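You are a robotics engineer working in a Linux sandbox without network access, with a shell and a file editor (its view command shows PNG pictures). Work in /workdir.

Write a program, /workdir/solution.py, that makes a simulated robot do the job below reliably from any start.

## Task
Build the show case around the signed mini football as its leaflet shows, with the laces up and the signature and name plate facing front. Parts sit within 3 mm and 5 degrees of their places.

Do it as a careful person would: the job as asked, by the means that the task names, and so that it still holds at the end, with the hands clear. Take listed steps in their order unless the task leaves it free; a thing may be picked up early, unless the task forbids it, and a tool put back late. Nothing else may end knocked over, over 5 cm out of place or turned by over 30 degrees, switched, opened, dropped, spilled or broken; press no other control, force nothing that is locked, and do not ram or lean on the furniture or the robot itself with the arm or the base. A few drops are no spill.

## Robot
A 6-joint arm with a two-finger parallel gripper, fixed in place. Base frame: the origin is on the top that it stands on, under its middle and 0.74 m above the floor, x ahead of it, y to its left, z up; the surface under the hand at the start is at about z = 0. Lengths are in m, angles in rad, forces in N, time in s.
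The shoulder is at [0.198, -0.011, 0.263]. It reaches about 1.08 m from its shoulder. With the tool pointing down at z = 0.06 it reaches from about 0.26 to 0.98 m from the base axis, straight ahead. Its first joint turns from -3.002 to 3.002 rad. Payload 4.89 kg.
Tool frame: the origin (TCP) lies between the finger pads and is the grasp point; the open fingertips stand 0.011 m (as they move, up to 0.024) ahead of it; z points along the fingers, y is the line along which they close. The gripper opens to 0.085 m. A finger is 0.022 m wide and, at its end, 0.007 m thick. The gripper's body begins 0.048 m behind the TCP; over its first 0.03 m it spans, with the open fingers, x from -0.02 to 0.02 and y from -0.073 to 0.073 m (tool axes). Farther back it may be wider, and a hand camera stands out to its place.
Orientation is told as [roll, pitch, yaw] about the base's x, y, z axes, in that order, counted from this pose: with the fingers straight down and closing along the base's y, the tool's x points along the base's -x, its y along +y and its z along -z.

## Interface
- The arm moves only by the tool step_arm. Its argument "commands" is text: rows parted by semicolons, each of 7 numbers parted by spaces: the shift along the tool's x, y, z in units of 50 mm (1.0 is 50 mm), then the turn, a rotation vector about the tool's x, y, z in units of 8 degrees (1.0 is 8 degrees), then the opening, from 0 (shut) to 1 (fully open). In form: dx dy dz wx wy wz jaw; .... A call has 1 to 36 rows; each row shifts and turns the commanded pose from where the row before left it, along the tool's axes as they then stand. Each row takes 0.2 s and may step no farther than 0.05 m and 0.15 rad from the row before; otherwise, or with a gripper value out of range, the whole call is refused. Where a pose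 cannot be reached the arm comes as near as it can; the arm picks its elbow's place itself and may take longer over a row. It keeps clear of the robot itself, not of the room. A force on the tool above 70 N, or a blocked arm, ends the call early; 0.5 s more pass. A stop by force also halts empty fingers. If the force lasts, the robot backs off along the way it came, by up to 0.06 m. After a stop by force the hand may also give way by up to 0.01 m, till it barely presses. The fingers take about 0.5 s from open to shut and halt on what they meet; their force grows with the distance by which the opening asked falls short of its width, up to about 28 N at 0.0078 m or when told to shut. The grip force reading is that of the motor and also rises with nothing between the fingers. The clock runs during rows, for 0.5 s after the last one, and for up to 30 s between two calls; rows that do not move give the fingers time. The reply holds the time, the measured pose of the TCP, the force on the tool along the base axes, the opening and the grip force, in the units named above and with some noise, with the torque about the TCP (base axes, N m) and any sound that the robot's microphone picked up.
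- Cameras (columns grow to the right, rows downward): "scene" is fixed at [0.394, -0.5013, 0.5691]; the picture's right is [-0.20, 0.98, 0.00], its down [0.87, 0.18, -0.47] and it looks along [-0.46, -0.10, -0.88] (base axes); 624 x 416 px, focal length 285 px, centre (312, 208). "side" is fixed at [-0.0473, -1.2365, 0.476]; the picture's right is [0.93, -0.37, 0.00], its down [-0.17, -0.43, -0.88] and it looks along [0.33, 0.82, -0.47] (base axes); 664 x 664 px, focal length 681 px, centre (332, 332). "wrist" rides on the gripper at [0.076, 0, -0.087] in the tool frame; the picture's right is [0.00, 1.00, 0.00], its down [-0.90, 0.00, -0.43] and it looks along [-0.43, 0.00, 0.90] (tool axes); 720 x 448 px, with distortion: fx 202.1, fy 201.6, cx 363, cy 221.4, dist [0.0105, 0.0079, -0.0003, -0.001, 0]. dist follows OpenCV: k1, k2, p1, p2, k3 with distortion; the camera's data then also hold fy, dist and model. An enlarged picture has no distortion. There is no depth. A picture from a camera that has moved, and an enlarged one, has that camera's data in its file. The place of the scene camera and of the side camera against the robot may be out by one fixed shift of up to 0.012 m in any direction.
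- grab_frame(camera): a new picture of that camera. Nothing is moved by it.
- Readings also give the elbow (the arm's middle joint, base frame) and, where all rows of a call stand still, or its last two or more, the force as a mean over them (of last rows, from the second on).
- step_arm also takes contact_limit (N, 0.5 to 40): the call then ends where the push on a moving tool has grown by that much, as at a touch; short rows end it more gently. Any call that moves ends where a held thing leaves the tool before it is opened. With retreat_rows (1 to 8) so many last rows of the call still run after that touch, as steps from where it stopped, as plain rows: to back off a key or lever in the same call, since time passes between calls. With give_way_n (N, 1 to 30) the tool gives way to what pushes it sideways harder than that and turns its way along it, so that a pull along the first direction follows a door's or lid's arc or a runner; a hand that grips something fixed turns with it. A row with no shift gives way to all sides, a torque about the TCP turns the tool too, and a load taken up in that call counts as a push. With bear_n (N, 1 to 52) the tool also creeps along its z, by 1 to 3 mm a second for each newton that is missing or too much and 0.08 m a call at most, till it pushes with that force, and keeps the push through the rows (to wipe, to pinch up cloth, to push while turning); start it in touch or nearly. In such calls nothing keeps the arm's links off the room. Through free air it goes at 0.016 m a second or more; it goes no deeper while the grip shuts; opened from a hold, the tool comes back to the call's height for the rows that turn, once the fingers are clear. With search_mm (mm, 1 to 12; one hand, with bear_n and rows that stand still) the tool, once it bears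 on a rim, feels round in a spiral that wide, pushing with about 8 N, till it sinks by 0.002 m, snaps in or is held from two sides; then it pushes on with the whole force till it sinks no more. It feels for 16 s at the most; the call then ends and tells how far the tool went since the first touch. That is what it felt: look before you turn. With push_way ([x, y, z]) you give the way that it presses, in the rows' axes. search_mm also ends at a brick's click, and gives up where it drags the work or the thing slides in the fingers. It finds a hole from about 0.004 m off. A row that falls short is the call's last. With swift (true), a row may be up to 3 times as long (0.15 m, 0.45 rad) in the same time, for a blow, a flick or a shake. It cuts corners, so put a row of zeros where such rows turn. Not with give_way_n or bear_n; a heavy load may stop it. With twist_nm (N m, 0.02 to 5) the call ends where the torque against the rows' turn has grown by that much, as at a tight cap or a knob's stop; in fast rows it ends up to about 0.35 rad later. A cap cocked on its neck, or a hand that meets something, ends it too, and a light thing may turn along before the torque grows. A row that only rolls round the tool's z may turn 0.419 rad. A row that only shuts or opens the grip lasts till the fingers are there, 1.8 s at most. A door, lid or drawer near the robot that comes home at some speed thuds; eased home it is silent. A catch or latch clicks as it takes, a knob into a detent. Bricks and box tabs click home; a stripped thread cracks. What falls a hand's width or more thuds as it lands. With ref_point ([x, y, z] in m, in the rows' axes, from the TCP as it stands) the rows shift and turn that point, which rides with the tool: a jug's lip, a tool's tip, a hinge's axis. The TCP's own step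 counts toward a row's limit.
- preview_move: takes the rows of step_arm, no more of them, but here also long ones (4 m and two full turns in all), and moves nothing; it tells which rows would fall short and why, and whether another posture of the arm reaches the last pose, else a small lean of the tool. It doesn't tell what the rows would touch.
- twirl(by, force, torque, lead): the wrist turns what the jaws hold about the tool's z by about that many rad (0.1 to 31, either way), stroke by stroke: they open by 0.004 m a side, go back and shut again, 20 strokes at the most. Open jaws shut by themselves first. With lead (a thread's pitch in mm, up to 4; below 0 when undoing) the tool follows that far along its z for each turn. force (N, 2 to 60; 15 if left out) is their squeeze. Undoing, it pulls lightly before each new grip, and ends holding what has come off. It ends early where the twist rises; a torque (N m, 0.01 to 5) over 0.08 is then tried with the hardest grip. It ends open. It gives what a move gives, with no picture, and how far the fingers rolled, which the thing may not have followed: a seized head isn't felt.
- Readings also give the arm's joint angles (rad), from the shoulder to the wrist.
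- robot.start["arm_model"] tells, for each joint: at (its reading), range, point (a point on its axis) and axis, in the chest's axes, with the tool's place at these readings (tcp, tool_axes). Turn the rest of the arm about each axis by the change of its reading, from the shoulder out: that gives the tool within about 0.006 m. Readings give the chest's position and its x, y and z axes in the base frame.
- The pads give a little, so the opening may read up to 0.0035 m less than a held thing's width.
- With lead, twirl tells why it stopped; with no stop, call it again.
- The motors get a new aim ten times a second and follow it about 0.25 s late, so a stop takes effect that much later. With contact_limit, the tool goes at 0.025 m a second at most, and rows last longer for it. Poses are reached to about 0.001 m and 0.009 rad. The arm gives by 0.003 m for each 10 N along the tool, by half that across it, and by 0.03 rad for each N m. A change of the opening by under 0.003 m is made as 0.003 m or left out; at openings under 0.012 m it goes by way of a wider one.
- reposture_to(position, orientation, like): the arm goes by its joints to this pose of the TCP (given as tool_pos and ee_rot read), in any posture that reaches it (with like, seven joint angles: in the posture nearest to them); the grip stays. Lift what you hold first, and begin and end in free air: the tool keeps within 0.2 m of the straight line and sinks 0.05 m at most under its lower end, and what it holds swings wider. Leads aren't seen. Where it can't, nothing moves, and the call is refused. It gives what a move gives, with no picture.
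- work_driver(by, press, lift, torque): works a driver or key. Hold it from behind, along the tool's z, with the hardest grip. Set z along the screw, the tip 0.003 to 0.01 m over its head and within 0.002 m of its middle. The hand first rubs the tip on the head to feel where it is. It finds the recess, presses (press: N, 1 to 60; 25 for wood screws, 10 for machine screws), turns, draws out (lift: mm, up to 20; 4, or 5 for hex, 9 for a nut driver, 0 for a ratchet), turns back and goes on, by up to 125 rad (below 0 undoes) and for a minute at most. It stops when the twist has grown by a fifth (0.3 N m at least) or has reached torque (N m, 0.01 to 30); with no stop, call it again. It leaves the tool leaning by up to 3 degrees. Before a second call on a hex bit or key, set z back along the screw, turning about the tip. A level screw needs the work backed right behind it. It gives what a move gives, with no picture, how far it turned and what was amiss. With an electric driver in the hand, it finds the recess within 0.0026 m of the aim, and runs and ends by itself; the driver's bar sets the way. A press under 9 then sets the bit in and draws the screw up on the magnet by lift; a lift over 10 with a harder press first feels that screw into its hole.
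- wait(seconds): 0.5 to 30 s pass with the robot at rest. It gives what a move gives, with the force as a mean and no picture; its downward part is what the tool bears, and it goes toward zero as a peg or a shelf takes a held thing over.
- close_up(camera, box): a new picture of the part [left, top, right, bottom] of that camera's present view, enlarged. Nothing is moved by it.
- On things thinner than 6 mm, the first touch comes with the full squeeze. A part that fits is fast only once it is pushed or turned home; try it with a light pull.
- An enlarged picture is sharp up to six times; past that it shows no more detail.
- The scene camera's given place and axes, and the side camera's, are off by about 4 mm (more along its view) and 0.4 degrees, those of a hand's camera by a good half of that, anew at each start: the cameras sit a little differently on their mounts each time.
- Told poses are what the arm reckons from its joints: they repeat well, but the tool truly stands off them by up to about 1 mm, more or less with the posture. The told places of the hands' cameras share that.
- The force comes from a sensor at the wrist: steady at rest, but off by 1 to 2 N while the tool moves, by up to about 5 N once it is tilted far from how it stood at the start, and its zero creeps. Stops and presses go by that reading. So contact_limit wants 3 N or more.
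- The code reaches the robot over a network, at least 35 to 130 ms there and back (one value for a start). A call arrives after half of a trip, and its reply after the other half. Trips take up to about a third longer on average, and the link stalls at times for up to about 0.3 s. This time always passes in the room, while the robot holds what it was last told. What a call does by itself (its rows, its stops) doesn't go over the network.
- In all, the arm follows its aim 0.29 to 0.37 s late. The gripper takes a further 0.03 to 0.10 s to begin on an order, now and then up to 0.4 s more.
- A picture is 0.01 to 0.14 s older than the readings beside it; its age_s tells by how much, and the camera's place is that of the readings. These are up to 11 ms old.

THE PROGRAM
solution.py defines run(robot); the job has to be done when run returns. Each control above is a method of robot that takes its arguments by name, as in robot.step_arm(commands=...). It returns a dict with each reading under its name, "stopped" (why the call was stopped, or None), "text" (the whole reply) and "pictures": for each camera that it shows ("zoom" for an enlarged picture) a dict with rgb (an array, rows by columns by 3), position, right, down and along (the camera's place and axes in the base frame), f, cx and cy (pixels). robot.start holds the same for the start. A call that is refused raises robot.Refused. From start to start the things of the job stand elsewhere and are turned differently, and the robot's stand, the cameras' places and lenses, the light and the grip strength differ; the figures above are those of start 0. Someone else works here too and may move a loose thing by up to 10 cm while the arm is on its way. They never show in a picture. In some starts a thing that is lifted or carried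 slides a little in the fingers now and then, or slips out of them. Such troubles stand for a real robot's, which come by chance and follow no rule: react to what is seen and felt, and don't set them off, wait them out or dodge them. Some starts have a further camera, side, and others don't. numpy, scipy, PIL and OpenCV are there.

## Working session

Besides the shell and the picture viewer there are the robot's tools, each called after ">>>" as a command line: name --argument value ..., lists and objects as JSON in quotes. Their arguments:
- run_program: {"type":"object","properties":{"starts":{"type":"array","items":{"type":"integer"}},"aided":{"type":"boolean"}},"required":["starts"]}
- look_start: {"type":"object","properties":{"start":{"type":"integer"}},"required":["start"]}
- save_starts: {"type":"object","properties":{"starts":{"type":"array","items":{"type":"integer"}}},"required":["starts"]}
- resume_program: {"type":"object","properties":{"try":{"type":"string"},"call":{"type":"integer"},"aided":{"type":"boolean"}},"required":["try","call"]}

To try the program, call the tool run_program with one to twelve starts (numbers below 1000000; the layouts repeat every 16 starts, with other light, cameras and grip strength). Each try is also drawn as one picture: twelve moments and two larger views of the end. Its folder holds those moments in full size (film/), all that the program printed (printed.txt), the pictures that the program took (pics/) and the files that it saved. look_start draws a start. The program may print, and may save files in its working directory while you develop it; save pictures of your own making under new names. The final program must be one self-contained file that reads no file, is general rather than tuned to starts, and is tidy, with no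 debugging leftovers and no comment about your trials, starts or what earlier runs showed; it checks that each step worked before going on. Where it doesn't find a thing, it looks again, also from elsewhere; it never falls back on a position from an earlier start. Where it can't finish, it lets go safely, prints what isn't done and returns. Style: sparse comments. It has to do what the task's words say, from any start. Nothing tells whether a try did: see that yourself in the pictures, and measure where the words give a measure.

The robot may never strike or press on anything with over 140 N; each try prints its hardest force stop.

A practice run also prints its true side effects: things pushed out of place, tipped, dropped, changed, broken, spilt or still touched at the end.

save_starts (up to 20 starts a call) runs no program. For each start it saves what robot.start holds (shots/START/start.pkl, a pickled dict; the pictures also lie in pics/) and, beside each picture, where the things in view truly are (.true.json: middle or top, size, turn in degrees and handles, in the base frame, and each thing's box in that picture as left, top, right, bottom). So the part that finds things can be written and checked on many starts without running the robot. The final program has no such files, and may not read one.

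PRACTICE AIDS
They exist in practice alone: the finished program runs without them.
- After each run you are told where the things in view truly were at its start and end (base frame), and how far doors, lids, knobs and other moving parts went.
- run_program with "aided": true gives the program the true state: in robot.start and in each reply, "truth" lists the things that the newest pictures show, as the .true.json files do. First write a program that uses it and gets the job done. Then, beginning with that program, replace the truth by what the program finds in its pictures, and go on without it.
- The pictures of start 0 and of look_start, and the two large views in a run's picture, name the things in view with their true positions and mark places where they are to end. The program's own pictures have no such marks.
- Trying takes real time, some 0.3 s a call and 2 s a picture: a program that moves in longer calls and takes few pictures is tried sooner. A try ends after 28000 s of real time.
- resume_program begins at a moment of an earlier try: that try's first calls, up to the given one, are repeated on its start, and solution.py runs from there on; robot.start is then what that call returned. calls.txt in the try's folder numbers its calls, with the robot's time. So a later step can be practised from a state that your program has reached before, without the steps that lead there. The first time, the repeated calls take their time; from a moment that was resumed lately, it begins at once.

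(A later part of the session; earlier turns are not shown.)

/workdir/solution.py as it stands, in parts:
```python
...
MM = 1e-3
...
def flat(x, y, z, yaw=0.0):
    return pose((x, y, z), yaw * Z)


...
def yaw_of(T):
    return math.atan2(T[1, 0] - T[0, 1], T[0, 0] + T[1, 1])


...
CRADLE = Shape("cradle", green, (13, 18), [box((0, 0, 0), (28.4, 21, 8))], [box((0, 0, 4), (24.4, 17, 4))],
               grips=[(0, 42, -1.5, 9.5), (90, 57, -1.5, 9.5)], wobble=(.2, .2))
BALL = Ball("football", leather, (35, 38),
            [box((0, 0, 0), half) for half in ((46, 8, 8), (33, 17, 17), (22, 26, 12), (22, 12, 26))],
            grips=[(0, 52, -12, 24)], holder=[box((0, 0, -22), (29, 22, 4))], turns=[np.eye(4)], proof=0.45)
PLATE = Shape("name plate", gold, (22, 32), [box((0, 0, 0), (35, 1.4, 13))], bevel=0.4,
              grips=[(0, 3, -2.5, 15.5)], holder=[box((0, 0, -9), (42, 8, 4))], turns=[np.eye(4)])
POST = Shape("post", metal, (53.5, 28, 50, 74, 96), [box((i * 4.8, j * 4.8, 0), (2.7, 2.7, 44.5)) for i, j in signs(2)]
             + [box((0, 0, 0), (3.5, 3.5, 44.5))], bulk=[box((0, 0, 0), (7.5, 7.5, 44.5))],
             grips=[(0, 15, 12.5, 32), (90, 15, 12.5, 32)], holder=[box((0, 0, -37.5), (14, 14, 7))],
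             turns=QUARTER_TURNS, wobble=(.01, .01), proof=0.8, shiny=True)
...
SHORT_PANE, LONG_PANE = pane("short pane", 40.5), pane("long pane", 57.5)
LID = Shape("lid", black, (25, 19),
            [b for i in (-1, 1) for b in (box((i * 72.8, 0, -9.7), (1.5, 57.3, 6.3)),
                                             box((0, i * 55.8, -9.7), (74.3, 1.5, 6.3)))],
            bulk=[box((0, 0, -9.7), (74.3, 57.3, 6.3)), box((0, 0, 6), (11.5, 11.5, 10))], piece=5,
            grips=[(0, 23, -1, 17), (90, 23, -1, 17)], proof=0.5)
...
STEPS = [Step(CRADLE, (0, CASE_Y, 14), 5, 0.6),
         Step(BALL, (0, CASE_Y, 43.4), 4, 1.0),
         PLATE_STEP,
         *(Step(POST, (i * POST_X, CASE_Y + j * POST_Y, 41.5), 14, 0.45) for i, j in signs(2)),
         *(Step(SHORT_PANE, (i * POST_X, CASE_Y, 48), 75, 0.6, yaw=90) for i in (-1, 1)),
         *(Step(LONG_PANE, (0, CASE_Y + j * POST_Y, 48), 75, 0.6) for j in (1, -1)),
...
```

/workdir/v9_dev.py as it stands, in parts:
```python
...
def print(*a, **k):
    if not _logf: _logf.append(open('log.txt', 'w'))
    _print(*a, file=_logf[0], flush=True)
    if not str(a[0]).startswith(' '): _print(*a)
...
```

View /workdir/runs/052_start103/film.png

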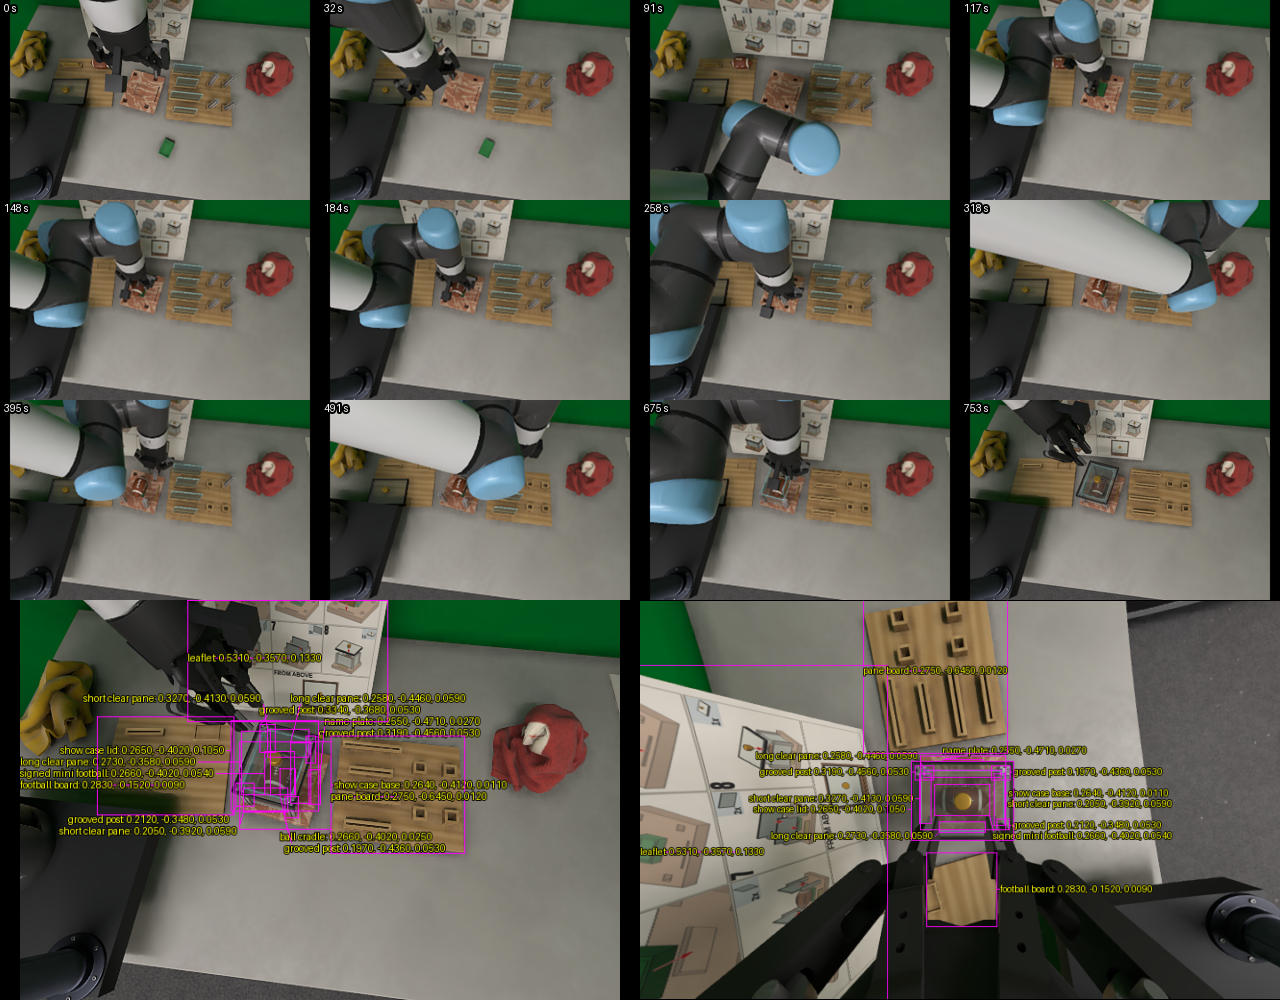

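```bash
cd /workdir && cat > chk.py <<'EOF'
"""stdin: one line a try: start | base | cradle | ball | 4 posts | long, short, short, long | lid | plate ; each 'x y z yaw' in mm, deg"""
import sys, math, numpy as np
from data import *
PL={}
for s in STEPS: PL.setdefault(s.shape,[]).append(s.place)
ORDER=[CRADLE,BALL,POST,POST,POST,POST,LONG_PANE,SHORT_PANE,SHORT_PANE,LONG_PANE,LID,PLATE]
for line in sys.stdin:
    if not line.strip(): continue
    name,*rest=line.split('|'); v=[[float(x) for x in r.split()] for r in rest]
    B=flat(*np.array(v[0][:3])*MM,math.radians(v[0][3])); res=[]; used=set()
    for sh,t in zip(ORDER,v[1:]):
        per=360/len(sh.turns)
        e=min((np.linalg.norm((B@P)[:3,3]*1e3-t[:3]),abs((t[3]-math.degrees(yaw_of(B@P))+per/2)%per-per/2),k) for k,P in enumerate(PL[sh]))
        used.add((sh.name,e[2])); res.append((e[0],e[1],sh.name))
    d=max(res); a=max(res,key=lambda r:r[1])
    print(name,f"{len(used)} places; worst {d[0]:.1f} mm ({d[2]}), {a[1]:.0f} deg ({a[2]})",'OK' if len(used)==12 and d[0]<=3 and a[1]<=5 else 'FAIL')
EOF
python3 chk.py <<'EOF'
100|233 -518 11 -90|243 -518 25 90|244 -519 54 -90|198 -456 53 -90|198 -580 53 -90|288 -456 53 -90|289 -580 53 -90|199 -518 59 90|243 -457 59 -180|244 -580 59 -180|288 -519 59 -90|243 -518 105 -90|173 -519 27 -90
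101|194 -508 11 -91|204 -508 25 89|204 -508 54 -91|161 -445 53 -92|159 -569 53 -91|250 -447 53 -91|249 -571 53 -91|160 -508 59 -91|206 -447 59 -1|203 -570 59 179|250 -509 59 -91|204 -509 105 -91|134 -507 27 -91
102|232 -403 11 -97|242 -404 25 83|242 -405 54 -97|206 -337 53 -97|190 -460 53 -97|295 -349 53 -96|279 -472 53 -98|198 -398 59 -97|250 -343 59 -7|234 -466 59 -7|288 -410 59 -97|242 -404 105 -97|173 -396 27 -97
103|264 -412 11 -9|266 -402 25 171|266 -402 54 -9|197 -436 53 -100|319 -456 53 -100|212 -348 53 -100|334 -368 53 -99|258 -446 59 171|327 -413 59 -99|205 -392 59 -99|273 -358 59 -9|265 -402 105 -9|255 -471 27 -9
EOF
sed -n 420,900p solution.py
```

```text
100 12 places; worst 1.6 mm (football), 0 deg (post) OK
101 12 places; worst 1.5 mm (post), 1 deg (post) OK
102 12 places; worst 1.6 mm (long pane), 1 deg (post) OK
103 12 places; worst 1.2 mm (post), 1 deg (post) OK
    size = np.r_[1, 1, 1, [np.linalg.norm(np.cross(ends, axis), axis=1).max() for axis in (X, Y, Z)]]
    reach = float(np.linalg.norm(spans * size))
    seen = sighted(looks, T, reach)
    if not seen:
        return T
    jacobians = [e.jacobian(frame) for e in seen]
    lever = np.percentile(np.abs(np.vstack(jacobians)), 90, axis=0)
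    counts = np.minimum(np.ceil(spans * lever / max(0.5 * MM, reach / 20)), 12).astype(int)
    grid = np.array(list(itertools.product(*(np.linspace(-s, s, 2 * n + 1) if n else [0.0]
                                             for s, n in zip(spans, counts)))), np.float32)
    # Pieces that alone tell of a freedom count for more.
    scaled = np.vstack([J * spans * e.weight[:, None] ** 0.5 for e, J in zip(seen, jacobians)])
    spread = np.linalg.inv(scaled.T @ scaled + (2 * MM) ** 2 * np.eye(6))
    score = np.zeros(len(grid))
    for e, J in zip(seen, jacobians):
        weight = e.weight * np.minimum(dot(J * spans @ spread, J * spans) + 0.3 / len(scaled), 0.3)
        strength = gaussian_filter1d(e.strength * weight[:, None], 0.6, axis=1)
        for row, j in zip(strength, J / e.step):
            score += row[np.clip(np.rint(grid @ j).astype(int) + e.STEPS, 0, 2 * e.STEPS)]
    score *= np.exp(-0.02 * ((grid / prior) ** 2).sum(1))
    return nudged(T, frame, grid[score.argmax()].astype(float))


def robust_step(J, offsets, weights, prior, drift, scale):
    """Least squares step that plays down outliers and is drawn back to the prior."""
    step = np.zeros(J.shape[1])
    for _ in range(6):
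        w = weights / (1 + ((offsets - J @ step) / scale) ** 2) ** 2 / (0.3 * MM) ** 2
        normal = J.T @ (J * w[:, None]) + np.diag(prior ** -2.0)
        step = np.linalg.solve(normal, J.T @ (w * offsets) - drift / prior ** 2)
    return step


def fit(looks, T, prior, spans=None, frame=None, reaches=FINE):
    """Fits a part's pose to its edges. Gives the pose and the share of its outline that was found."""
    frame, prior, start = T if frame is None else frame, np.array(prior), T
    if spans is not None and looks:
        T = sweep(looks, T, frame, np.array(spans), prior)
    share = 0.0
    for reach in np.array(reaches) * MM:
        seen = sighted(looks, T, reach)
        if sum(e.count for e in seen) < 8:
            return T, 0.0
        pixel = np.mean([e.pixel for e in seen])
        offsets, strength = np.hstack([e.peaks(max(0.6 * reach, pixel)) for e in seen])
        J, weight = np.vstack([e.jacobian(frame) for e in seen]), np.hstack([e.weight for e in seen])
        drift = inv(frame) @ T @ inv(start) @ frame
        step = robust_step(J, offsets, strength * weight, prior, np.r_[drift[:3, 3], turn_of(drift)],
                           max(0.6 * reach, pixel))
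        T = nudged(T, frame, step)
        found = np.abs(offsets - J @ step) < max(0.6 * reach, 0.8 * pixel)
        share = np.average(found * ramp(strength, 0.1, 0.28), weights=weight * np.hstack([1.01 - e.crease for e in seen]))
    return T, float(share)


def level_share(looks, T):
    """The share found of those edges that tell a part's height."""
    found, weights = [np.zeros(1)], [np.full(1, 1e-3)]
    for e in sighted(looks, T, 0.7 * MM):
        offsets, strength = e.peaks(max(0.4 * MM, e.pixel))
        found.append((np.abs(offsets) < max(0.5 * MM, e.pixel)) * ramp(strength, 0.1, 0.28))
        weights.append(e.length * e.out[:, 2] ** 2 + 1e-3)
    return np.average(np.hstack(found), weights=np.hstack(weights))


def best_of(fits):
    return max(fits, key=lambda result: result[1])


# ---------------------------------------------------------------- the arm

DOWN = np.diag([-1.0, 1.0, -1.0, 1.0])
SHOULDER = np.array([0.06, 0.0, 0.263])
FULL_OPENING = 0.085
TRAVEL_Z = 0.21
STAND = [box((-100, 0, 84), (255, 215, 19))]


def fingertip(width):
    """How far the fingertips stand ahead of the TCP."""
    return math.sqrt(0.0575 ** 2 - (width / 2 - 0.0057) ** 2) - 0.033


def fingers(width):
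    tip, inner = fingertip(width) / MM, width / 2 / MM
    steps = ((0, 6, 11, 9), (6, 14, 11, 14), (14, 26, 12, 21), (26, 45, 14, 32), (45, 72, 20, 45))
    steps = [(low, high, broad, min(thick, 73 - inner)) for low, high, broad, thick in steps]
    return [box((0, side * (inner + thick / 2), tip - (low + high) / 2), (broad, thick / 2, (high - low) / 2))
            for side in (-1, 1) for low, high, broad, thick in steps]


PALM = [box((0, side * 39, -63), (20, 34, 15)) for side in (-1, 1)]
WRIST = [box((0, 0, -88), (22, 62, 10)), box((0, 0, -150), (41, 41, 52)), box((0, 0, -255), (58, 58, 55)),
         box((-45, 0, -100), (15, 20, 20)), box((78, 0, -98), (24, 24, 24))]


def hand_at(width):
    return fingers(width) + PALM + WRIST


def joints(T):
    """The first and the last joint's angles at a tool pose, and the span of the two long links."""
    wrist = T[:3, 3] - 0.2421 * T[:3, 2] - SHOULDER
    radius = math.hypot(wrist[0], wrist[1])
    pan = math.atan2(wrist[1], wrist[0]) - math.asin(min(1, 0.1333 / radius))
    ahead = np.array([math.cos(pan), math.sin(pan), 0])
    link = unit(np.cross(np.cross(Z, ahead), T[:3, 2]))
    roll = math.atan2(T[:3, 2] @ np.cross(link, T[:3, 0]), link @ T[:3, 0])
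    wrist = wrist + 0.0997 * link
    return pan, roll, math.hypot(wrist @ ahead, wrist[2]) if radius > 0.2 else 0.0


def within_limits(T, reach=0.815):
    pan, roll, span = joints(T)
    return abs(roll) < 3.0 and 0.155 < span < reach


def swing(A, B):
    """The turn about the vertical from one tool pose to another that keeps the last joint in its range."""
    (pan_a, roll_a, _), (pan_b, roll_b, _) = joints(A), joints(B)
    return wrap(pan_b - pan_a) - (roll_b - roll_a)


def line(A, B, step, turn):
    """Poses from A to B, at most a step and a turn apart."""
    about = swing(A, B)
    rest = turn_of(inv(A) @ pose(turn=-about * Z) @ B)
    way = B[:3, 3] - A[:3, 3]
    n = max(1, math.ceil(max(np.linalg.norm(way) / step, (abs(about) + np.linalg.norm(rest)) / turn)))
    poses = []
    for s in np.arange(1, n + 1) / n:
        T = pose(turn=s * about * Z) @ A @ pose(turn=s * rest)
        T[:3, 3] = A[:3, 3] + s * way
        poses.append(T)
    return poses


def route(A, B):
    """Waypoints from A to B over everything on the table; the hand turns and climbs only in easy reach."""
    ends, height = [], max(TRAVEL_Z, A[2, 3], B[2, 3])
    for T in (A, B):
        up = shifted(T, max(0.0, TRAVEL_Z - T[2, 3]) * Z)
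        out = (up[:3, 3] - SHOULDER) * (1, 1, 0)
        away = shifted(up, np.clip(np.linalg.norm(out), 0.36, 0.76) * unit(out) - out)
        away[0, 3] = max(away[0, 3], 0.12)
        ends.append([up, away, shifted(away, (height - away[2, 3]) * Z)])
    if gap(A, B)[1] < 0.05 and gap(A, B)[0] < 0.15:
        return [shifted(T, (height - T[2, 3]) * Z) for T in (A, B)] + [B]
    return [*ends[0], *ends[1][::-1], B]


class Arm:
    def __init__(self, robot):
        self.robot, self.jaw, self.keep_out = robot, 1.0, []
        self.dice = np.random.default_rng(0)
        self.read(robot.start)

    def read(self, reply):
        self.pose = pose(reply["tool_pos"], Rotation.from_euler("xyz", reply["ee_rot"]).as_rotvec()) @ DOWN
        self.force, self.width = np.array(reply["ft_force"]), reply["grip_width"]

    def rows(self, waypoints, step, turn):
        rows, here = [], self.pose
        for goal in waypoints:
            if max(gap(here, goal)) > 1e-5:
                for T in line(here, goal, step, turn):
                    move = inv(here) @ T
                    rows.append([*move[:3, 3] / 0.05, *turn_of(move) / math.radians(8), self.jaw])
                    here = T
        return rows

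    @staticmethod
    def text(rows):
        return "; ".join(" ".join(f"{v:.5f}" for v in row) for row in rows)

    def can_follow(self, waypoints):
        rows = self.rows(waypoints, 0.5, 0.8)
        try:
            return not rows or "every row is in reach" in self.robot.preview_move(commands=self.text(rows))["text"]
        except self.robot.Refused:
            return False

    def follow(self, waypoints, step=0.04, rest=1, **limits):
        """Moves through the waypoints and gives the reason if the arm was stopped."""
        rows = self.rows(waypoints, step, 0.14) + [[0] * 6 + [self.jaw]] * rest
        for k in range(0, len(rows), 36):
            try:
                reply = self.robot.step_arm(commands=self.text(rows[k:k + 36]), **limits)
            except self.robot.Refused as refusal:
                return str(refusal)
            self.read(reply)
            if reply["stopped"]:
                return reply["stopped"]
        return None

    def go(self, *waypoints, step=0.04):
        stopped = self.follow(waypoints, step, rest=2)
        if stopped or gap(self.pose, waypoints[-1])[0] > 6 * MM:
            raise Trouble(f"the arm did not get there ({stopped or 'out of reach'})")

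    def travel(self, goal):
        self.go(*route(self.pose, goal))

    def come_forward(self):
        """Swings the arm on its first joint until it is well clear of the camera mast behind it."""
        turn = pose(SHOULDER) @ pose(turn=math.copysign(0.1, -self.pose[1, 3]) * Z) @ pose(-SHOULDER)
        waypoints = [self.pose]
        while waypoints[-1][0, 3] < 0.12:
            waypoints.append(turn @ waypoints[-1])
        if len(waypoints) > 1 and self.can_follow(waypoints):
            self.go(*waypoints)

    def grip(self, width):
        self.jaw = float(np.clip(width / FULL_OPENING, 0, 1))
        self.follow([], rest=3)

    def settle(self, goal, points, tolerance):
        """Comes to the goal again and again until the given tool points are right, seen from above.

        The motors take no change under about a millimetre, so each approach ends a little differently.
        Tells whether the hand stayed free.
        """
        wanted, unloaded, turns, shifts = apply(goal, points), self.force, 0, 0
        for attempt in range(24):
            off = (apply(self.pose, points) - wanted) * (1, 1, 0)
            tilt = turn_of(goal @ inv(self.pose))
            slack = 1 + attempt / 16
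            if np.linalg.norm(off, axis=1).max() < tolerance * slack and np.linalg.norm(tilt) < 6e-3:
                break
            aim, kick = self.pose.copy(), np.zeros(3)
            if np.linalg.norm(tilt) > 16 * tolerance * slack:
                turns, shifts = turns + 1, 0
                aim[:3, :3] = pose(turn=tilt / min(turns, 2))[:3, :3] @ aim[:3, :3]
                kick = 0.02 * unit(self.dice.normal(size=3))
            shifts += 1
            aim = shifted(aim, (wanted - apply(aim, points)).mean(0) / min(shifts, 2))
            away = 2.5 * MM * unit(self.dice.normal(size=3) * (1, 1, 0)) + 1.5 * MM * Z
            if self.follow([shifted(aim @ pose(turn=kick), away), aim]) or np.linalg.norm(self.force - unloaded) > 2.5:
                return False
        return True

    def feel_down(self, height, limit):
        """Goes down to a height in short steps; tells whether something bore the hand up on the way."""
        unloaded = self.force[2]
        for _ in range(math.ceil((self.pose[2, 3] - height) / (0.8 * MM))):
            if self.follow([shifted(self.pose, -1.3 * MM * Z)], rest=0) or self.force[2] - unloaded > limit:
                return True
            if self.pose[2, 3] < height:
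                break
        return False


# ---------------------------------------------------------------- the hand camera

VIEW_Z, LOW_VIEW_Z = 0.39, 0.3


class Camera:
    def __init__(self, robot, arm):
        self.robot, self.arm = robot, arm
        picture = robot.start["pictures"]["wrist"]
        self.size = np.array(picture["rgb"].shape[1::-1])
        self.focal = np.array([picture["f"], picture.get("fy", picture["f"])])
        self.centre = np.array([picture["cx"], picture["cy"]])
        self.distortion = picture.get("dist", [0, 0])[:2]
        self.on_tool = inv(arm.pose) @ View(picture).told
        self.mount, self.gains = np.eye(4), np.ones(3)

    def pixels(self, T, points):
        local = apply(inv(T @ self.on_tool), points)
        ray = local[:, :2] / np.maximum(local[:, 2:], 0.02)
        square = np.minimum(dot(ray, ray), 5)[:, None]
        return self.centre + self.focal * ray * (1 + self.distortion[0] * square + self.distortion[1] * square ** 2)

    def would_show(self, T, points):
        uv = self.pixels(T, points)
        blocked = hidden(points, (T @ self.on_tool)[:3, 3], moved(T, fingers(self.arm.width) + PALM) + STAND)
        return ((uv > 4) & (uv < self.size - 4)).all(1) & ~blocked

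    def shoot(self, points):
        """An enlarged picture of the given points."""
        uv = self.pixels(self.arm.pose, points)
        low, high = np.clip(uv.min(0) - 4, 0, self.size), np.clip(uv.max(0) + 4, 0, self.size)
        half = self.size / 2 * np.clip(((high - low) / self.size).max(), 1 / 6, 1)
        middle = np.clip((low + high) / 2, half, self.size - half)
        reply = self.robot.close_up(camera="wrist", box=[int(v) for v in (*middle - half, *middle + half)])
        hand = moved(self.arm.pose, fingers(self.arm.width + 3 * MM) + PALM)
        shaded = hidden(points, points + Z, STAND).mean() > 0.6
        return View(reply["pictures"]["zoom"], self.gains * (3 if shaded else 1), self.mount, hand + STAND)

    def look_from(self, eye, points, facing=None):
        """Takes the camera to about the given place, turned as little as may be, and shoots the points."""
        options, hand = [], hand_at(self.arm.width)
        outward = unit((eye - SHOULDER) * (1, 1, 0))
        for turn, out in itertools.product(np.radians(np.arange(0, 360, 15)), (0, 0.04, 0.08, 0.14, 0.2)):
            T = pose(turn=(yaw_of(self.arm.pose @ DOWN) + turn) * Z) @ DOWN
            T = shifted(T, eye + out * outward - (T @ self.on_tool)[:3, 3])
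            if within_limits(T, reach=0.8) and clearance(moved(T, hand), self.arm.keep_out) > 0:
                turned = abs(swing(self.arm.pose, T)) if facing is None else 4 * abs(wrap(yaw_of(T @ DOWN) - facing))
                options.append((turned + 30 * out - 40 * self.would_show(T, points).mean(), T))
        for _, T in sorted(options, key=lambda option: option[0])[:20]:
            waypoints = route(self.arm.pose, T)
            if self.arm.can_follow(waypoints):
                self.arm.go(*waypoints)
                return self.shoot(points)
        raise NoViewpoint("no place to look from")

    def scan(self, sights, half):
        """Views, each from above a place and of a square of the table, as far as they can be had."""
        views, grid = [], np.array(list(itertools.product((-half, 0, half), (-half, 0, half), (0, 0.06))))
        for place, middle in sights:
            with contextlib.suppress(NoViewpoint):
                views.append(self.look_from(np.r_[place, max(VIEW_Z, 1.9 * half)], np.r_[middle, 0] + grid))
        if not views:
            raise NoViewpoint("no place to look from")
        return views

    def balance(self, views):
        """Sets the colour gains so that the table, the commonest dull colour, is a middle grey."""
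        colours = np.vstack([cv2.blur(view.rgb, (5, 5))[::4, ::4].reshape(-1, 3) for view in views])
        red, blue, light = hues(colours)
        tint, centre = np.c_[red, blue], np.zeros(2)
        for width in (0.3, 0.2, 0.12, 0.08):
            near = (np.linalg.norm(tint - centre, axis=1) < width) & (light > np.percentile(light, 35))
            if near.sum() < 50:
                return
            centre = np.median(tint[near], axis=0)
        change = 125 / np.median(colours[near], axis=0)
        self.gains = self.gains * change
        for view in views:
            view.rgb *= change

    def calibrate(self, T, poses, views):
        """Finds how the camera really sits from poses of one level thing; gives that thing's true pose."""
        noise = np.r_[[0.3 * MM] * 3, 0.0015, 0.0015, 0.0005]
        prior = np.r_[[3 * MM] * 3, [0.003] * 3, 1, 1, 1e-5, 0.002, 0.002, 1]

        def misfit(p):
            mount, thing = pose(p[:3], p[3:6]), T @ pose(p[6:9], p[9:])
            errors = [inv(thing) @ view.told @ mount @ inv(view.frame) @ P for P, view in zip(poses, views)]
            return np.hstack([np.r_[E[:3, 3], turn_of(E)] / noise for E in errors] + [p / prior])

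        p = least_squares(misfit, np.zeros(12), loss="soft_l1", f_scale=2, x_scale=MM).x
        self.mount = pose(p[:3], p[3:6])
        return T @ pose(p[6:9], p[9:])


# ---------------------------------------------------------------- finding parts

def overhead(view, points):
    """How well a view looks down on the points."""
    sharp = (view.f / view.eye[2]) ** 2 * unit(view.eye - points)[:, 2] ** 8
    return sharp * (view.frames(points) & ~hidden(points, view.eye, STAND))


def plan_view(views, colour, xs, ys, levels):
    """How much of a colour the views show on a level grid, blended over the levels and views."""
    total, weights = 0.0, 1e-9
    for view in views:
        image = colour(cv2.GaussianBlur(view.rgb, (0, 0), 0.7)).astype(np.float32)
        for level in levels:
            points = np.stack(np.meshgrid(xs, ys, [level]), -1).reshape(-1, 3)
            weight = overhead(view, points).reshape(len(ys), -1)
            total = total + weight * view.sample(view.project(points).reshape(len(ys), -1, 2), image)
            weights = weights + weight
    return total / weights


def colour_match(shape, colours, local, cell, band):
    """How well the part's colour fills its outline, seen from above, and stops there."""
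    def contrast(within, without):
        weights = within / within.sum() - without / without.sum()
        return cv2.filter2D(colours, -1, weights.reshape(math.isqrt(len(weights)), -1))

    columns = [(B, half + Z) for B, half in shape.opaque]
    score = contrast(inside(local, columns), inside(local, columns, band + cell) & ~inside(local, columns, cell))
    if shape.half[0] > 10 * shape.half[1]:
        strip = np.abs(local[:, 1]) < shape.half[1]
        for beyond in (local[:, 0] - shape.half[0], -local[:, 0] - shape.half[0]):
            end = contrast(*(strip & (np.abs(beyond + side * 1.5 * band) < 1.3 * band) for side in (1, -1)))
            score = np.minimum(score, 0.3 * score + end)
    return score


def candidates(shape, views, low, high, count):
    """Likely poses of a part within the area, by its colour."""
    cell = float(np.clip(shape.half[:2].min() / 12, 1.5 * MM, 5 * MM))
    xs, ys = (np.arange(a, b, cell) for a, b in zip(low, high))
    colours = plan_view(views, shape.colour, xs, ys, shape.levels)
    band, size = max(3 * cell, 5 * MM), np.linalg.norm(shape.half[:2])
    steps = np.arange(-math.ceil((size + 3 * band) / cell), math.ceil((size + 3 * band) / cell) + 1) * cell
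    patch = np.stack(np.meshgrid(steps, steps, [0.0]), -1).reshape(-1, 3)

    period = math.pi / 2 if shape.kind is POST else math.pi
    best, yaws = np.zeros_like(colours), np.zeros_like(colours)
    for yaw in np.linspace(0, period, math.ceil(period * size / cell / 1.5), endpoint=False):
        score = colour_match(shape, colours, apply(pose(turn=-yaw * Z), patch), cell, band)
        yaws[score > best] = yaw
        best = np.maximum(best, score)

    found = []
    for _ in range(count):
        _, score, _, (i, j) = cv2.minMaxLoc(best)
        T = flat(xs[i], ys[j], shape.rest, yaws[j, i])
        if score > 0.15:
            found.append((score, T))
        taken = apply(T, np.c_[signs(2), np.zeros(4)] * np.maximum(shape.half, 15 * MM))[[0, 1, 3, 2], :2]
        cv2.fillConvexPoly(best, np.rint((taken - low) / cell).astype(np.int32), 0)
    return found


def search(shape, views, low, high, count, best=3):
    """The likeliest poses of a part, checked against its edges in the best few views, the best first."""
    found = []
    for score, T in candidates(shape, views, low, high, count):
        ranked = sorted(views, key=lambda v: -overhead(v, apply(T, signs(3) * shape.half)).sum())
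        turns = {BASE: (0, math.pi), POST: (-0.5, 0, 0.5)}.get(shape.kind, [0])
        P, share = best_of(fit(looks_at(shape, ranked[:best]), T @ pose(turn=turn * Z), [.006, .006, .001, .02, .003, .3],
                               [.005, .005, 0, 0, 0, min(.3, .004 / shape.half[0])], reaches=ROUGH) for turn in turns)
        found.append((share * score, flat(*P[:2, 3], shape.rest, yaw_of(P))))
    return sorted(found, key=lambda item: -item[0])


def grain(view):
    """The lines on metal at each pixel, as pairs that turn twice as far as the lines do."""
    rgb = cv2.GaussianBlur(view.rgb, (0, 0), 0.7)
    shade = np.log(rgb + 10)
    square = ((cv2.Sobel(shade, -1, 1, 0) + 1j * cv2.Sobel(shade, -1, 0, 1)) ** 2).sum(-1)
    square /= np.abs(square) + 0.8
    layers = np.dstack([square.real, square.imag, metal(rgb)]).astype(np.float32)
    layers = cv2.GaussianBlur(layers, (0, 0), 3 * MM * view.f / view.eye[2])
    return layers[..., :2] * layers[..., 2:]


def bars(views, low, high, taken, count):
    """Likely poses of fallen posts: places outside the taken boxes where all views show lines of a post's length."""
    grains = [grain(view) for view in views]

    def lines(points):
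        return np.array([view.sample(view.project(points), image) @ (1, 1j) for view, image in zip(views, grains)])

    columns = np.stack(np.meshgrid(*(np.arange(a, b, 4 * MM) for a, b in zip((*low, 8 * MM), (*high, 0.095)))), -1)
    seen = lines(columns.reshape(-1, *columns.shape[2:])).reshape(len(views), -1)
    strongest = np.argsort(-np.prod(np.abs(seen) + 0.02, axis=0))[:30000]
    strongest = strongest[~inside(columns.reshape(-1, 3)[strongest], taken, 3 * MM)]
    middles, across = columns.reshape(-1, 3)[strongest], np.sqrt(seen[:, strongest] + 1e-9)
    normals = [unit(np.cross(np.c_[-a.imag, a.real] @ view.frame[:3, :2].T, middles - view.eye)) * np.abs(a)[:, None]
               for view, a in zip(views, across)]
    axes = np.linalg.eigh(np.einsum("vni,vnj->nij", normals, normals))[1][..., 0]

    steps = np.arange(-60, 61, 6) * MM
    weights = (np.abs(steps) < 0.043) / 15 - (np.abs(steps) > 0.05) / 8
    ways = np.array([unit(view.project(middles + MM * axes) - view.project(middles)) @ (1, 1j) for view in views])
    along = np.maximum(-(lines(middles[:, None] + steps[:, None] * axes[:, None]) * ways[..., None].conj() ** 2).real, 0)
    scores = np.prod(np.maximum(along @ weights, 0) + 0.02, axis=0) ** (1 / len(views))
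    scores *= middles[:, 2] - LYING_POST.half[0] * np.abs(axes[:, 2]) > -4 * MM
    for _ in range(count):
        k = scores.argmax()
        if scores[k] > 0.2:
            yield scores[k], flat(*middles[k], math.atan2(axes[k, 1], axes[k, 0])) @ pose(turn=-math.asin(axes[k, 2]) * Y)
        scores = scores * ((np.linalg.norm(middles - middles[k], axis=1) > 0.015) | (np.abs(axes @ axes[k]) < 0.95))


def writing(shape, T, views):
    """How much fine pattern the part's front shows; None where no view sees that side."""
    for view in views:
        if apply(inv(T), view.eye)[1] < -0.08:
            patch = apply(T, shape.flank(*np.meshgrid(np.linspace(-1, 1, 120), np.linspace(-1, 1, 40))))
            shade = np.log(cv2.GaussianBlur(view.sample(view.project(patch))[..., 1], (0, 0), 0.7) + 10)
            return np.abs(shade - cv2.blur(shade, (15, 15))).mean()
    return None


# ---------------------------------------------------------------- what stands where

STATIONS = [(0.22, -0.75), (0.22, -0.45), (0.22, -0.15)]
OUTER_STATIONS = [(0.42, 0.0), (0.42, -0.35), (0.42, -0.7), (0.25, -0.9), (0.0, -0.7), (0.02, -0.4)]
STOCK = {CRADLE: 1, BALL: 1, LID: 1, LONG_PANE: 2, SHORT_PANE: 2, POST: 4, PLATE: 1}
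TABLE = [box((0, 0, -50), (2000, 2000, 50))]
LEAFLET = moved(pose(turn=math.radians(25) * Y), [box((100, 0, 150), (100, 2000, 150))])
WALL = [box((290, 0, 500), (100, 2000, 500))]
```

>>> run_program --starts '[104,105,106,107,108,109,110,111]' --aided false

```text
start 104: the program ran to its end; ended at 856 s after 594 calls; force stops 0; side effects: none; picture: runs/053_start104/film.png
truly, at the start (base frame, m): show case base middle [0.285, -0.522, 0.011], turned 0.0 degrees; ball cradle middle [0.141, -0.483, 0.008], turned 103.0 degrees; signed mini football middle [0.339, -0.372, 0.035], turned -98.0 degrees; grooved post middle [0.225, -0.785, 0.054], turned -90.0 degrees; grooved post middle [0.225, -0.847, 0.054], turned -90.0 degrees; grooved post middle [0.325, -0.785, 0.054], turned -90.0 degrees; grooved post middle [0.325, -0.847, 0.054], turned -90.0 degrees; long clear pane middle [0.364, -0.683, 0.046], turned -90.0 degrees; short clear pane middle [0.19, -0.683, 0.046], turned -90.0 degrees; short clear pane middle [0.306, -0.683, 0.046], turned -90.0 degrees; long clear pane middle [0.248, -0.683, 0.046], turned -90.0 degrees; show case lid middle [0.235, -0.228, 0.025], turned -98.0 degrees; name plate middle [0.357, -0.238, 0.022], turned -98.0 degrees; leaflet middle [0.542, -0.453, 0.133], turned -92.0 degrees; football board middle [0.279, -0.287, 0.009], turned -98.0 degrees; pane board middle [0.275, -0.745, 0.012], turned -90.0 degrees
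truly, at the end (base frame, m): show case base middle [0.285, -0.522, 0.011], turned 0.0 degrees; ball cradle middle [0.285, -0.513, 0.025], turned 180.0 degrees; signed mini football middle [0.285, -0.513, 0.054], turned -1.0 degrees; grooved post middle [0.223, -0.467, 0.053], turned -90.0 degrees; grooved post middle [0.347, -0.468, 0.053], turned -91.0 degrees; grooved post middle [0.223, -0.557, 0.053], turned -91.0 degrees; grooved post middle [0.346, -0.558, 0.053], turned -90.0 degrees; long clear pane middle [0.285, -0.558, 0.059], turned 0.0 degrees; short clear pane middle [0.347, -0.513, 0.059], turned -90.0 degrees; short clear pane middle [0.224, -0.513, 0.059], turned -90.0 degrees; long clear pane middle [0.286, -0.468, 0.059], turned 0.0 degrees; show case lid middle [0.285, -0.513, 0.105], turned 179.0 degrees; name plate middle [0.284, -0.583, 0.027], turned 0.0 degrees; leaflet middle [0.542, -0.453, 0.133], turned -92.0 degrees; pane board middle [0.275, -0.745, 0.012], turned -90.0 degrees; football board middle [0.279, -0.287, 0.009], turned -98.0 degrees
trying again: the name plate is not where it was
the show case is built

start 105: the program ran to its end; ended at 759 s after 573 calls; force stops 0; side effects: none; picture: runs/053_start105/film.png
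truly, at the start (base frame, m): show case base middle [0.324, -0.506, 0.011], turned 84.0 degrees; ball cradle middle [0.149, -0.35, 0.013], turned 173.0 degrees; signed mini football middle [0.355, -0.337, 0.035], turned -87.0 degrees; grooved post middle [0.227, -0.79, 0.054], turned -87.0 degrees; grooved post middle [0.23, -0.852, 0.054], turned -87.0 degrees; grooved post middle [0.327, -0.785, 0.054], turned -87.0 degrees; grooved post middle [0.33, -0.847, 0.054], turned -87.0 degrees; long clear pane middle [0.36, -0.682, 0.046], turned -87.0 degrees; short clear pane middle [0.186, -0.69, 0.046], turned -87.0 degrees; short clear pane middle [0.302, -0.684, 0.046], turned -87.0 degrees; long clear pane middle [0.244, -0.687, 0.046], turned -87.0 degrees; show case lid middle [0.224, -0.216, 0.025], turned -87.0 degrees; name plate middle [0.346, -0.202, 0.022], turned -87.0 degrees; football board middle [0.279, -0.266, 0.009], turned -87.0 degrees; yellow towel middle [0.404, 0.025, 0.023], its own corners [[0.306, -0.022, 0.003], [0.431, 0.007, 0.003], [0.474, 0.111, 0.003], [0.266, 0.035, 0.003]], 26% lying open; leaflet middle [0.573, -0.447, 0.133], turned -90.0 degrees
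truly, at the end (base frame, m): show case base middle [0.324, -0.506, 0.011], turned 84.0 degrees; ball cradle middle [0.315, -0.505, 0.025], turned -96.0 degrees; signed mini football middle [0.314, -0.503, 0.054], turned 84.0 degrees; grooved post middle [0.264, -0.562, 0.053], turned -96.0 degrees; grooved post middle [0.276, -0.438, 0.053], turned -96.0 degrees; grooved post middle [0.353, -0.57, 0.053], turned -96.0 degrees; grooved post middle [0.365, -0.447, 0.053], turned -96.0 degrees; long clear pane middle [0.27, -0.501, 0.059], turned -96.0 degrees; short clear pane middle [0.321, -0.443, 0.059], turned -6.0 degrees; short clear pane middle [0.309, -0.566, 0.059], turned -6.0 degrees; long clear pane middle [0.359, -0.509, 0.059], turned -95.0 degrees; show case lid middle [0.314, -0.504, 0.105], turned -96.0 degrees; name plate middle [0.384, -0.511, 0.027], turned 84.0 degrees; leaflet middle [0.573, -0.447, 0.133], turned -90.0 degrees; pane board middle [0.275, -0.747, 0.012], turned -87.0 degrees; football board middle [0.278, -0.266, 0.009], turned -87.0 degrees
the show case is built

start 106: the program ran to its end; ended at 746 s after 566 calls; force stops 0; side effects: none; picture: runs/053_start106/film.png
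truly, at the start (base frame, m): show case base middle [0.239, -0.458, 0.011], turned -92.0 degrees; ball cradle middle [0.171, -0.304, 0.017], turned -22.0 degrees; signed mini football middle [0.36, -0.287, 0.035], turned -94.0 degrees; grooved post middle [0.225, -0.735, 0.054], turned -90.0 degrees; grooved post middle [0.225, -0.797, 0.054], turned -90.0 degrees; grooved post middle [0.325, -0.735, 0.054], turned -90.0 degrees; grooved post middle [0.325, -0.797, 0.054], turned -90.0 degrees; long clear pane middle [0.363, -0.633, 0.046], turned -90.0 degrees; short clear pane middle [0.189, -0.633, 0.046], turned -90.0 degrees; short clear pane middle [0.305, -0.633, 0.046], turned -90.0 degrees; long clear pane middle [0.247, -0.633, 0.046], turned -90.0 degrees; show case lid middle [0.244, -0.152, 0.025], turned -94.0 degrees; name plate middle [0.367, -0.152, 0.022], turned -94.0 degrees; leaflet middle [0.565, -0.476, 0.133], turned -95.0 degrees; football board middle [0.293, -0.207, 0.009], turned -94.0 degrees; pane board middle [0.275, -0.695, 0.012], turned -90.0 degrees
truly, at the end (base frame, m): show case base middle [0.239, -0.458, 0.011], turned -92.0 degrees; ball cradle middle [0.249, -0.458, 0.025], turned -92.0 degrees; signed mini football middle [0.249, -0.46, 0.054], turned -92.0 degrees; grooved post middle [0.207, -0.395, 0.053], turned -92.0 degrees; grooved post middle [0.202, -0.518, 0.053], turned -92.0 degrees; grooved post middle [0.297, -0.398, 0.053], turned -92.0 degrees; grooved post middle [0.292, -0.522, 0.053], turned -93.0 degrees; long clear pane middle [0.204, -0.456, 0.059], turned -92.0 degrees; short clear pane middle [0.252, -0.396, 0.059], turned -3.0 degrees; short clear pane middle [0.247, -0.52, 0.059], turned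 -2.0 degrees; long clear pane middle [0.294, -0.459, 0.059], turned -92.0 degrees; show case lid middle [0.249, -0.458, 0.105], turned -92.0 degrees; name plate middle [0.179, -0.455, 0.027], turned -92.0 degrees; pane board middle [0.276, -0.695, 0.012], turned -90.0 degrees; leaflet middle [0.565, -0.476, 0.133], turned -95.0 degrees; football board middle [0.293, -0.207, 0.009], turned -94.0 degrees
the show case is built

start 107: the program ran to its end; ended at 740 s after 561 calls; force stops 0; side effects: none; picture: runs/053_start107/film.png
truly, at the start (base frame, m): show case base middle [0.238, -0.488, 0.011], turned -90.0 degrees; ball cradle middle [0.245, -0.355, 0.017], turned 59.0 degrees; signed mini football middle [0.347, -0.33, 0.035], turned -90.0 degrees; grooved post middle [0.225, -0.785, 0.054], turned -90.0 degrees; grooved post middle [0.225, -0.847, 0.054], turned -90.0 degrees; grooved post middle [0.325, -0.785, 0.054], turned -90.0 degrees; grooved post middle [0.325, -0.847, 0.054], turned -90.0 degrees; long clear pane middle [0.364, -0.683, 0.046], turned -90.0 degrees; short clear pane middle [0.19, -0.683, 0.046], turned -90.0 degrees; short clear pane middle [0.306, -0.683, 0.046], turned -90.0 degrees; long clear pane middle [0.248, -0.683, 0.046], turned -90.0 degrees; show case lid middle [0.223, -0.203, 0.025], turned -90.0 degrees; name plate middle [0.345, -0.195, 0.022], turned -90.0 degrees; pane board middle [0.275, -0.745, 0.012], turned -90.0 degrees
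truly, at the end (base frame, m): show case base middle [0.238, -0.488, 0.011], turned -90.0 degrees; ball cradle middle [0.248, -0.489, 0.025], turned 91.0 degrees; signed mini football middle [0.247, -0.489, 0.054], turned -90.0 degrees; grooved post middle [0.203, -0.427, 0.053], turned -90.0 degrees; grooved post middle [0.204, -0.551, 0.053], turned -89.0 degrees; grooved post middle [0.293, -0.426, 0.053], turned -90.0 degrees; grooved post middle [0.294, -0.55, 0.053], turned -89.0 degrees; long clear pane middle [0.203, -0.488, 0.059], turned 91.0 degrees; short clear pane middle [0.247, -0.427, 0.059], turned -179.0 degrees; short clear pane middle [0.248, -0.55, 0.059], turned -179.0 degrees; long clear pane middle [0.293, -0.488, 0.059], turned -89.0 degrees; show case lid middle [0.248, -0.488, 0.105], turned -90.0 degrees; name plate middle [0.178, -0.488, 0.027], turned -90.0 degrees; football board middle [0.275, -0.255, 0.009], turned -90.0 degrees; leaflet middle [0.563, -0.434, 0.133], turned -96.0 degrees; pane board middle [0.276, -0.745, 0.012], turned -90.0 degrees
the show case is built

start 108: the program ran to its end; ended at 757 s after 557 calls; force stops 0; side effects: none; picture: runs/053_start108/film.png
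truly, at the start (base frame, m): show case base middle [0.201, -0.447, 0.011], turned 101.0 degrees; ball cradle middle [0.198, -0.308, 0.017], turned -10.0 degrees; signed mini football middle [0.369, -0.267, 0.035], turned -85.0 degrees; grooved post middle [0.225, -0.735, 0.054], turned -90.0 degrees; grooved post middle [0.225, -0.797, 0.054], turned -90.0 degrees; grooved post middle [0.325, -0.735, 0.054], turned -90.0 degrees; grooved post middle [0.325, -0.797, 0.054], turned -90.0 degrees; long clear pane middle [0.364, -0.633, 0.046], turned -90.0 degrees; short clear pane middle [0.19, -0.633, 0.046], turned -90.0 degrees; short clear pane middle [0.306, -0.633, 0.046], turned -90.0 degrees; long clear pane middle [0.248, -0.633, 0.046], turned -90.0 degrees; show case lid middle [0.234, -0.152, 0.025], turned -85.0 degrees; name plate middle [0.355, -0.133, 0.022], turned -85.0 degrees; pane board middle [0.275, -0.695, 0.012], turned -90.0 degrees
truly, at the end (base frame, m): show case base middle [0.201, -0.447, 0.011], turned 101.0 degrees; ball cradle middle [0.191, -0.449, 0.025], turned -79.0 degrees; signed mini football middle [0.191, -0.45, 0.054], turned 101.0 degrees; grooved post middle [0.247, -0.501, 0.053], turned -79.0 degrees; grooved post middle [0.223, -0.38, 0.053], turned -78.0 degrees; grooved post middle [0.159, -0.519, 0.053], turned -79.0 degrees; grooved post middle [0.135, -0.397, 0.053], turned -78.0 degrees; long clear pane middle [0.236, -0.441, 0.059], turned -79.0 degrees; short clear pane middle [0.202, -0.51, 0.059], turned -169.0 degrees; short clear pane middle [0.178, -0.389, 0.059], turned -169.0 degrees; long clear pane middle [0.147, -0.458, 0.059], turned -79.0 degrees; show case lid middle [0.191, -0.45, 0.105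], turned -79.0 degrees; name plate middle [0.26, -0.436, 0.027], turned 101.0 degrees; pane board middle [0.275, -0.695, 0.012], turned -90.0 degrees; football board middle [0.29, -0.199, 0.009], turned -85.0 degrees; leaflet middle [0.569, -0.38, 0.133], turned -93.0 degrees
the show case is built

start 109: the program ran to its end; ended at 724 s after 541 calls; force stops 0; side effects: none; picture: runs/053_start109/film.png
truly, at the start (base frame, m): show case base middle [0.197, -0.511, 0.011], turned -84.0 degrees; ball cradle middle [0.11, -0.333, 0.008], turned -65.0 degrees; signed mini football middle [0.353, -0.338, 0.035], turned -89.0 degrees; grooved post middle [0.225, -0.785, 0.054], turned -90.0 degrees; grooved post middle [0.225, -0.847, 0.054], turned -90.0 degrees; grooved post middle [0.325, -0.785, 0.054], turned -90.0 degrees; grooved post middle [0.325, -0.847, 0.054], turned -90.0 degrees; long clear pane middle [0.364, -0.683, 0.046], turned -90.0 degrees; short clear pane middle [0.19, -0.683, 0.046], turned -90.0 degrees; short clear pane middle [0.306, -0.683, 0.046], turned -90.0 degrees; long clear pane middle [0.248, -0.683, 0.046], turned -90.0 degrees; show case lid middle [0.226, -0.214, 0.025], turned -89.0 degrees; name plate middle [0.348, -0.203, 0.022], turned -89.0 degrees; leaflet middle [0.544, -0.462, 0.133], turned -96.0 degrees; football board middle [0.279, -0.265, 0.009], turned -89.0 degrees; pane board middle [0.275, -0.745, 0.012], turned -90.0 degrees
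truly, at the end (base frame, m): show case base middle [0.197, -0.511, 0.011], turned -84.0 degrees; ball cradle middle [0.206, -0.51, 0.025], turned -84.0 degrees; signed mini football middle [0.208, -0.511, 0.054], turned -84.0 degrees; grooved post middle [0.155, -0.454, 0.053], turned -83.0 degrees; grooved post middle [0.169, -0.576, 0.053], turned -84.0 degrees; grooved post middle [0.244, -0.444, 0.053], turned -83.0 degrees; grooved post middle [0.258, -0.566, 0.053], turned -84.0 degrees; long clear pane middle [0.162, -0.515, 0.059], turned -84.0 degrees; short clear pane middle [0.199, -0.449, 0.059], turned -174.0 degrees; short clear pane middle [0.212, -0.571, 0.059], turned -174.0 degrees; long clear pane middle [0.251, -0.505, 0.059], turned -84.0 degrees; show case lid middle [0.207, -0.51, 0.105], turned -84.0 degrees; name plate middle [0.137, -0.518, 0.027], turned -84.0 degrees; pane board middle [0.273, -0.745, 0.012], turned -90.0 degrees; football board middle [0.279, -0.265, 0.009], turned -89.0 degrees; leaflet middle [0.544, -0.462, 0.133], turned -96.0 degrees
the show case is built

start 110: the program ran to its end; ended at 769 s after 592 calls; force stops 0; side effects: none; picture: runs/053_start110/film.png
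truly, at the start (base frame, m): show case base middle [0.234, -0.51, 0.011], turned -94.0 degrees; ball cradle middle [0.099, -0.348, 0.008], turned 55.0 degrees; signed mini football middle [0.347, -0.33, 0.035], turned -90.0 degrees; grooved post middle [0.225, -0.785, 0.054], turned -90.0 degrees; grooved post middle [0.225, -0.847, 0.054], turned -90.0 degrees; grooved post middle [0.325, -0.785, 0.054], turned -90.0 degrees; grooved post middle [0.325, -0.847, 0.054], turned -90.0 degrees; long clear pane middle [0.364, -0.683, 0.046], turned -90.0 degrees; short clear pane middle [0.19, -0.683, 0.046], turned -90.0 degrees; short clear pane middle [0.306, -0.683, 0.046], turned -90.0 degrees; long clear pane middle [0.248, -0.683, 0.046], turned -90.0 degrees; show case lid middle [0.223, -0.203, 0.025], turned -90.0 degrees; name plate middle [0.345, -0.195, 0.022], turned -90.0 degrees; leaflet middle [0.542, -0.399, 0.133], turned -91.0 degrees; football board middle [0.275, -0.255, 0.009], turned -90.0 degrees; yellow towel middle [0.404, 0.025, 0.023], its own corners [[0.306, -0.022, 0.003], [0.431, 0.007, 0.003], [0.474, 0.111, 0.003], [0.266, 0.035, 0.003]], 26% lying open
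truly, at the end (base frame, m): show case base middle [0.234, -0.51, 0.011], turned -94.0 degrees; ball cradle middle [0.243, -0.511, 0.025], turned 86.0 degrees; signed mini football middle [0.243, -0.512, 0.054], turned -94.0 degrees; grooved post middle [0.203, -0.445, 0.053], turned -94.0 degrees; grooved post middle [0.194, -0.569, 0.053], turned -94.0 degrees; grooved post middle [0.293, -0.452, 0.053], turned -94.0 degrees; grooved post middle [0.284, -0.575, 0.053], turned -95.0 degrees; long clear pane middle [0.199, -0.507, 0.059], turned -94.0 degrees; short clear pane middle [0.247, -0.449, 0.059], turned -4.0 degrees; short clear pane middle [0.238, -0.572, 0.059], turned -4.0 degrees; long clear pane middle [0.289, -0.513, 0.059], turned -94.0 degrees; show case lid middle [0.243, -0.51, 0.105], turned -94.0 degrees; name plate middle [0.174, -0.505, 0.027], turned -94.0 degrees; pane board middle [0.276, -0.745, 0.012], turned -90.0 degrees; leaflet middle [0.542, -0.399, 0.133], turned -91.0 degrees; football board middle [0.275, -0.255, 0.009], turned -90.0 degrees
the show case is built

start 111: the program ran to its end; ended at 775 s after 621 calls; force stops 0; side effects: none; picture: runs/053_start111/film.png
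truly, at the start (base frame, m): show case base middle [0.312, -0.459, 0.011], turned 81.0 degrees; ball cradle middle [0.18, -0.347, 0.012], turned -65.0 degrees; signed mini football middle [0.342, -0.274, 0.035], turned -95.0 degrees; grooved post middle [0.225, -0.735, 0.054], turned -90.0 degrees; grooved post middle [0.225, -0.797, 0.054], turned -90.0 degrees; grooved post middle [0.325, -0.735, 0.054], turned -90.0 degrees; grooved post middle [0.325, -0.797, 0.054], turned -90.0 degrees; long clear pane middle [0.364, -0.633, 0.046], turned -90.0 degrees; short clear pane middle [0.19, -0.633, 0.046], turned -90.0 degrees; short clear pane middle [0.306, -0.633, 0.046], turned -90.0 degrees; long clear pane middle [0.248, -0.633, 0.046], turned -90.0 degrees; show case lid middle [0.229, -0.137, 0.025], turned -95.0 degrees; name plate middle [0.351, -0.139, 0.022], turned -95.0 degrees; leaflet middle [0.564, -0.387, 0.133], turned -86.0 degrees; yellow towel middle [0.404, 0.075, 0.023], its own corners [[0.306, 0.028, 0.003], [0.431, 0.057, 0.003], [0.474, 0.161, 0.003], [0.266, 0.085, 0.003]], 26% lying open; football board middle [0.277, -0.193, 0.009], turned -95.0 degrees
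truly, at the end (base frame, m): show case base middle [0.312, -0.459, 0.011], turned 81.0 degrees; ball cradle middle [0.303, -0.458, 0.025], turned -99.0 degrees; signed mini football middle [0.303, -0.458, 0.054], turned 81.0 degrees; grooved post middle [0.249, -0.512, 0.053], turned -99.0 degrees; grooved post middle [0.268, -0.389, 0.053], turned -99.0 degrees; grooved post middle [0.337, -0.526, 0.053], turned -99.0 degrees; grooved post middle [0.356, -0.403, 0.053], turned -99.0 degrees; long clear pane middle [0.258, -0.45, 0.059], turned -99.0 degrees; short clear pane middle [0.313, -0.396, 0.059], turned -9.0 degrees; short clear pane middle [0.294, -0.519, 0.059], turned -9.0 degrees; long clear pane middle [0.347, -0.466, 0.059], turned -99.0 degrees; show case lid middle [0.302, -0.458, 0.105], turned -99.0 degrees; name plate middle [0.372, -0.469, 0.027], turned 81.0 degrees; leaflet middle [0.564, -0.387, 0.133], turned -86.0 degrees; pane board middle [0.275, -0.695, 0.012], turned -90.0 degrees; football board middle [0.277, -0.193, 0.009], turned -95.0 degrees
the show case is built
```

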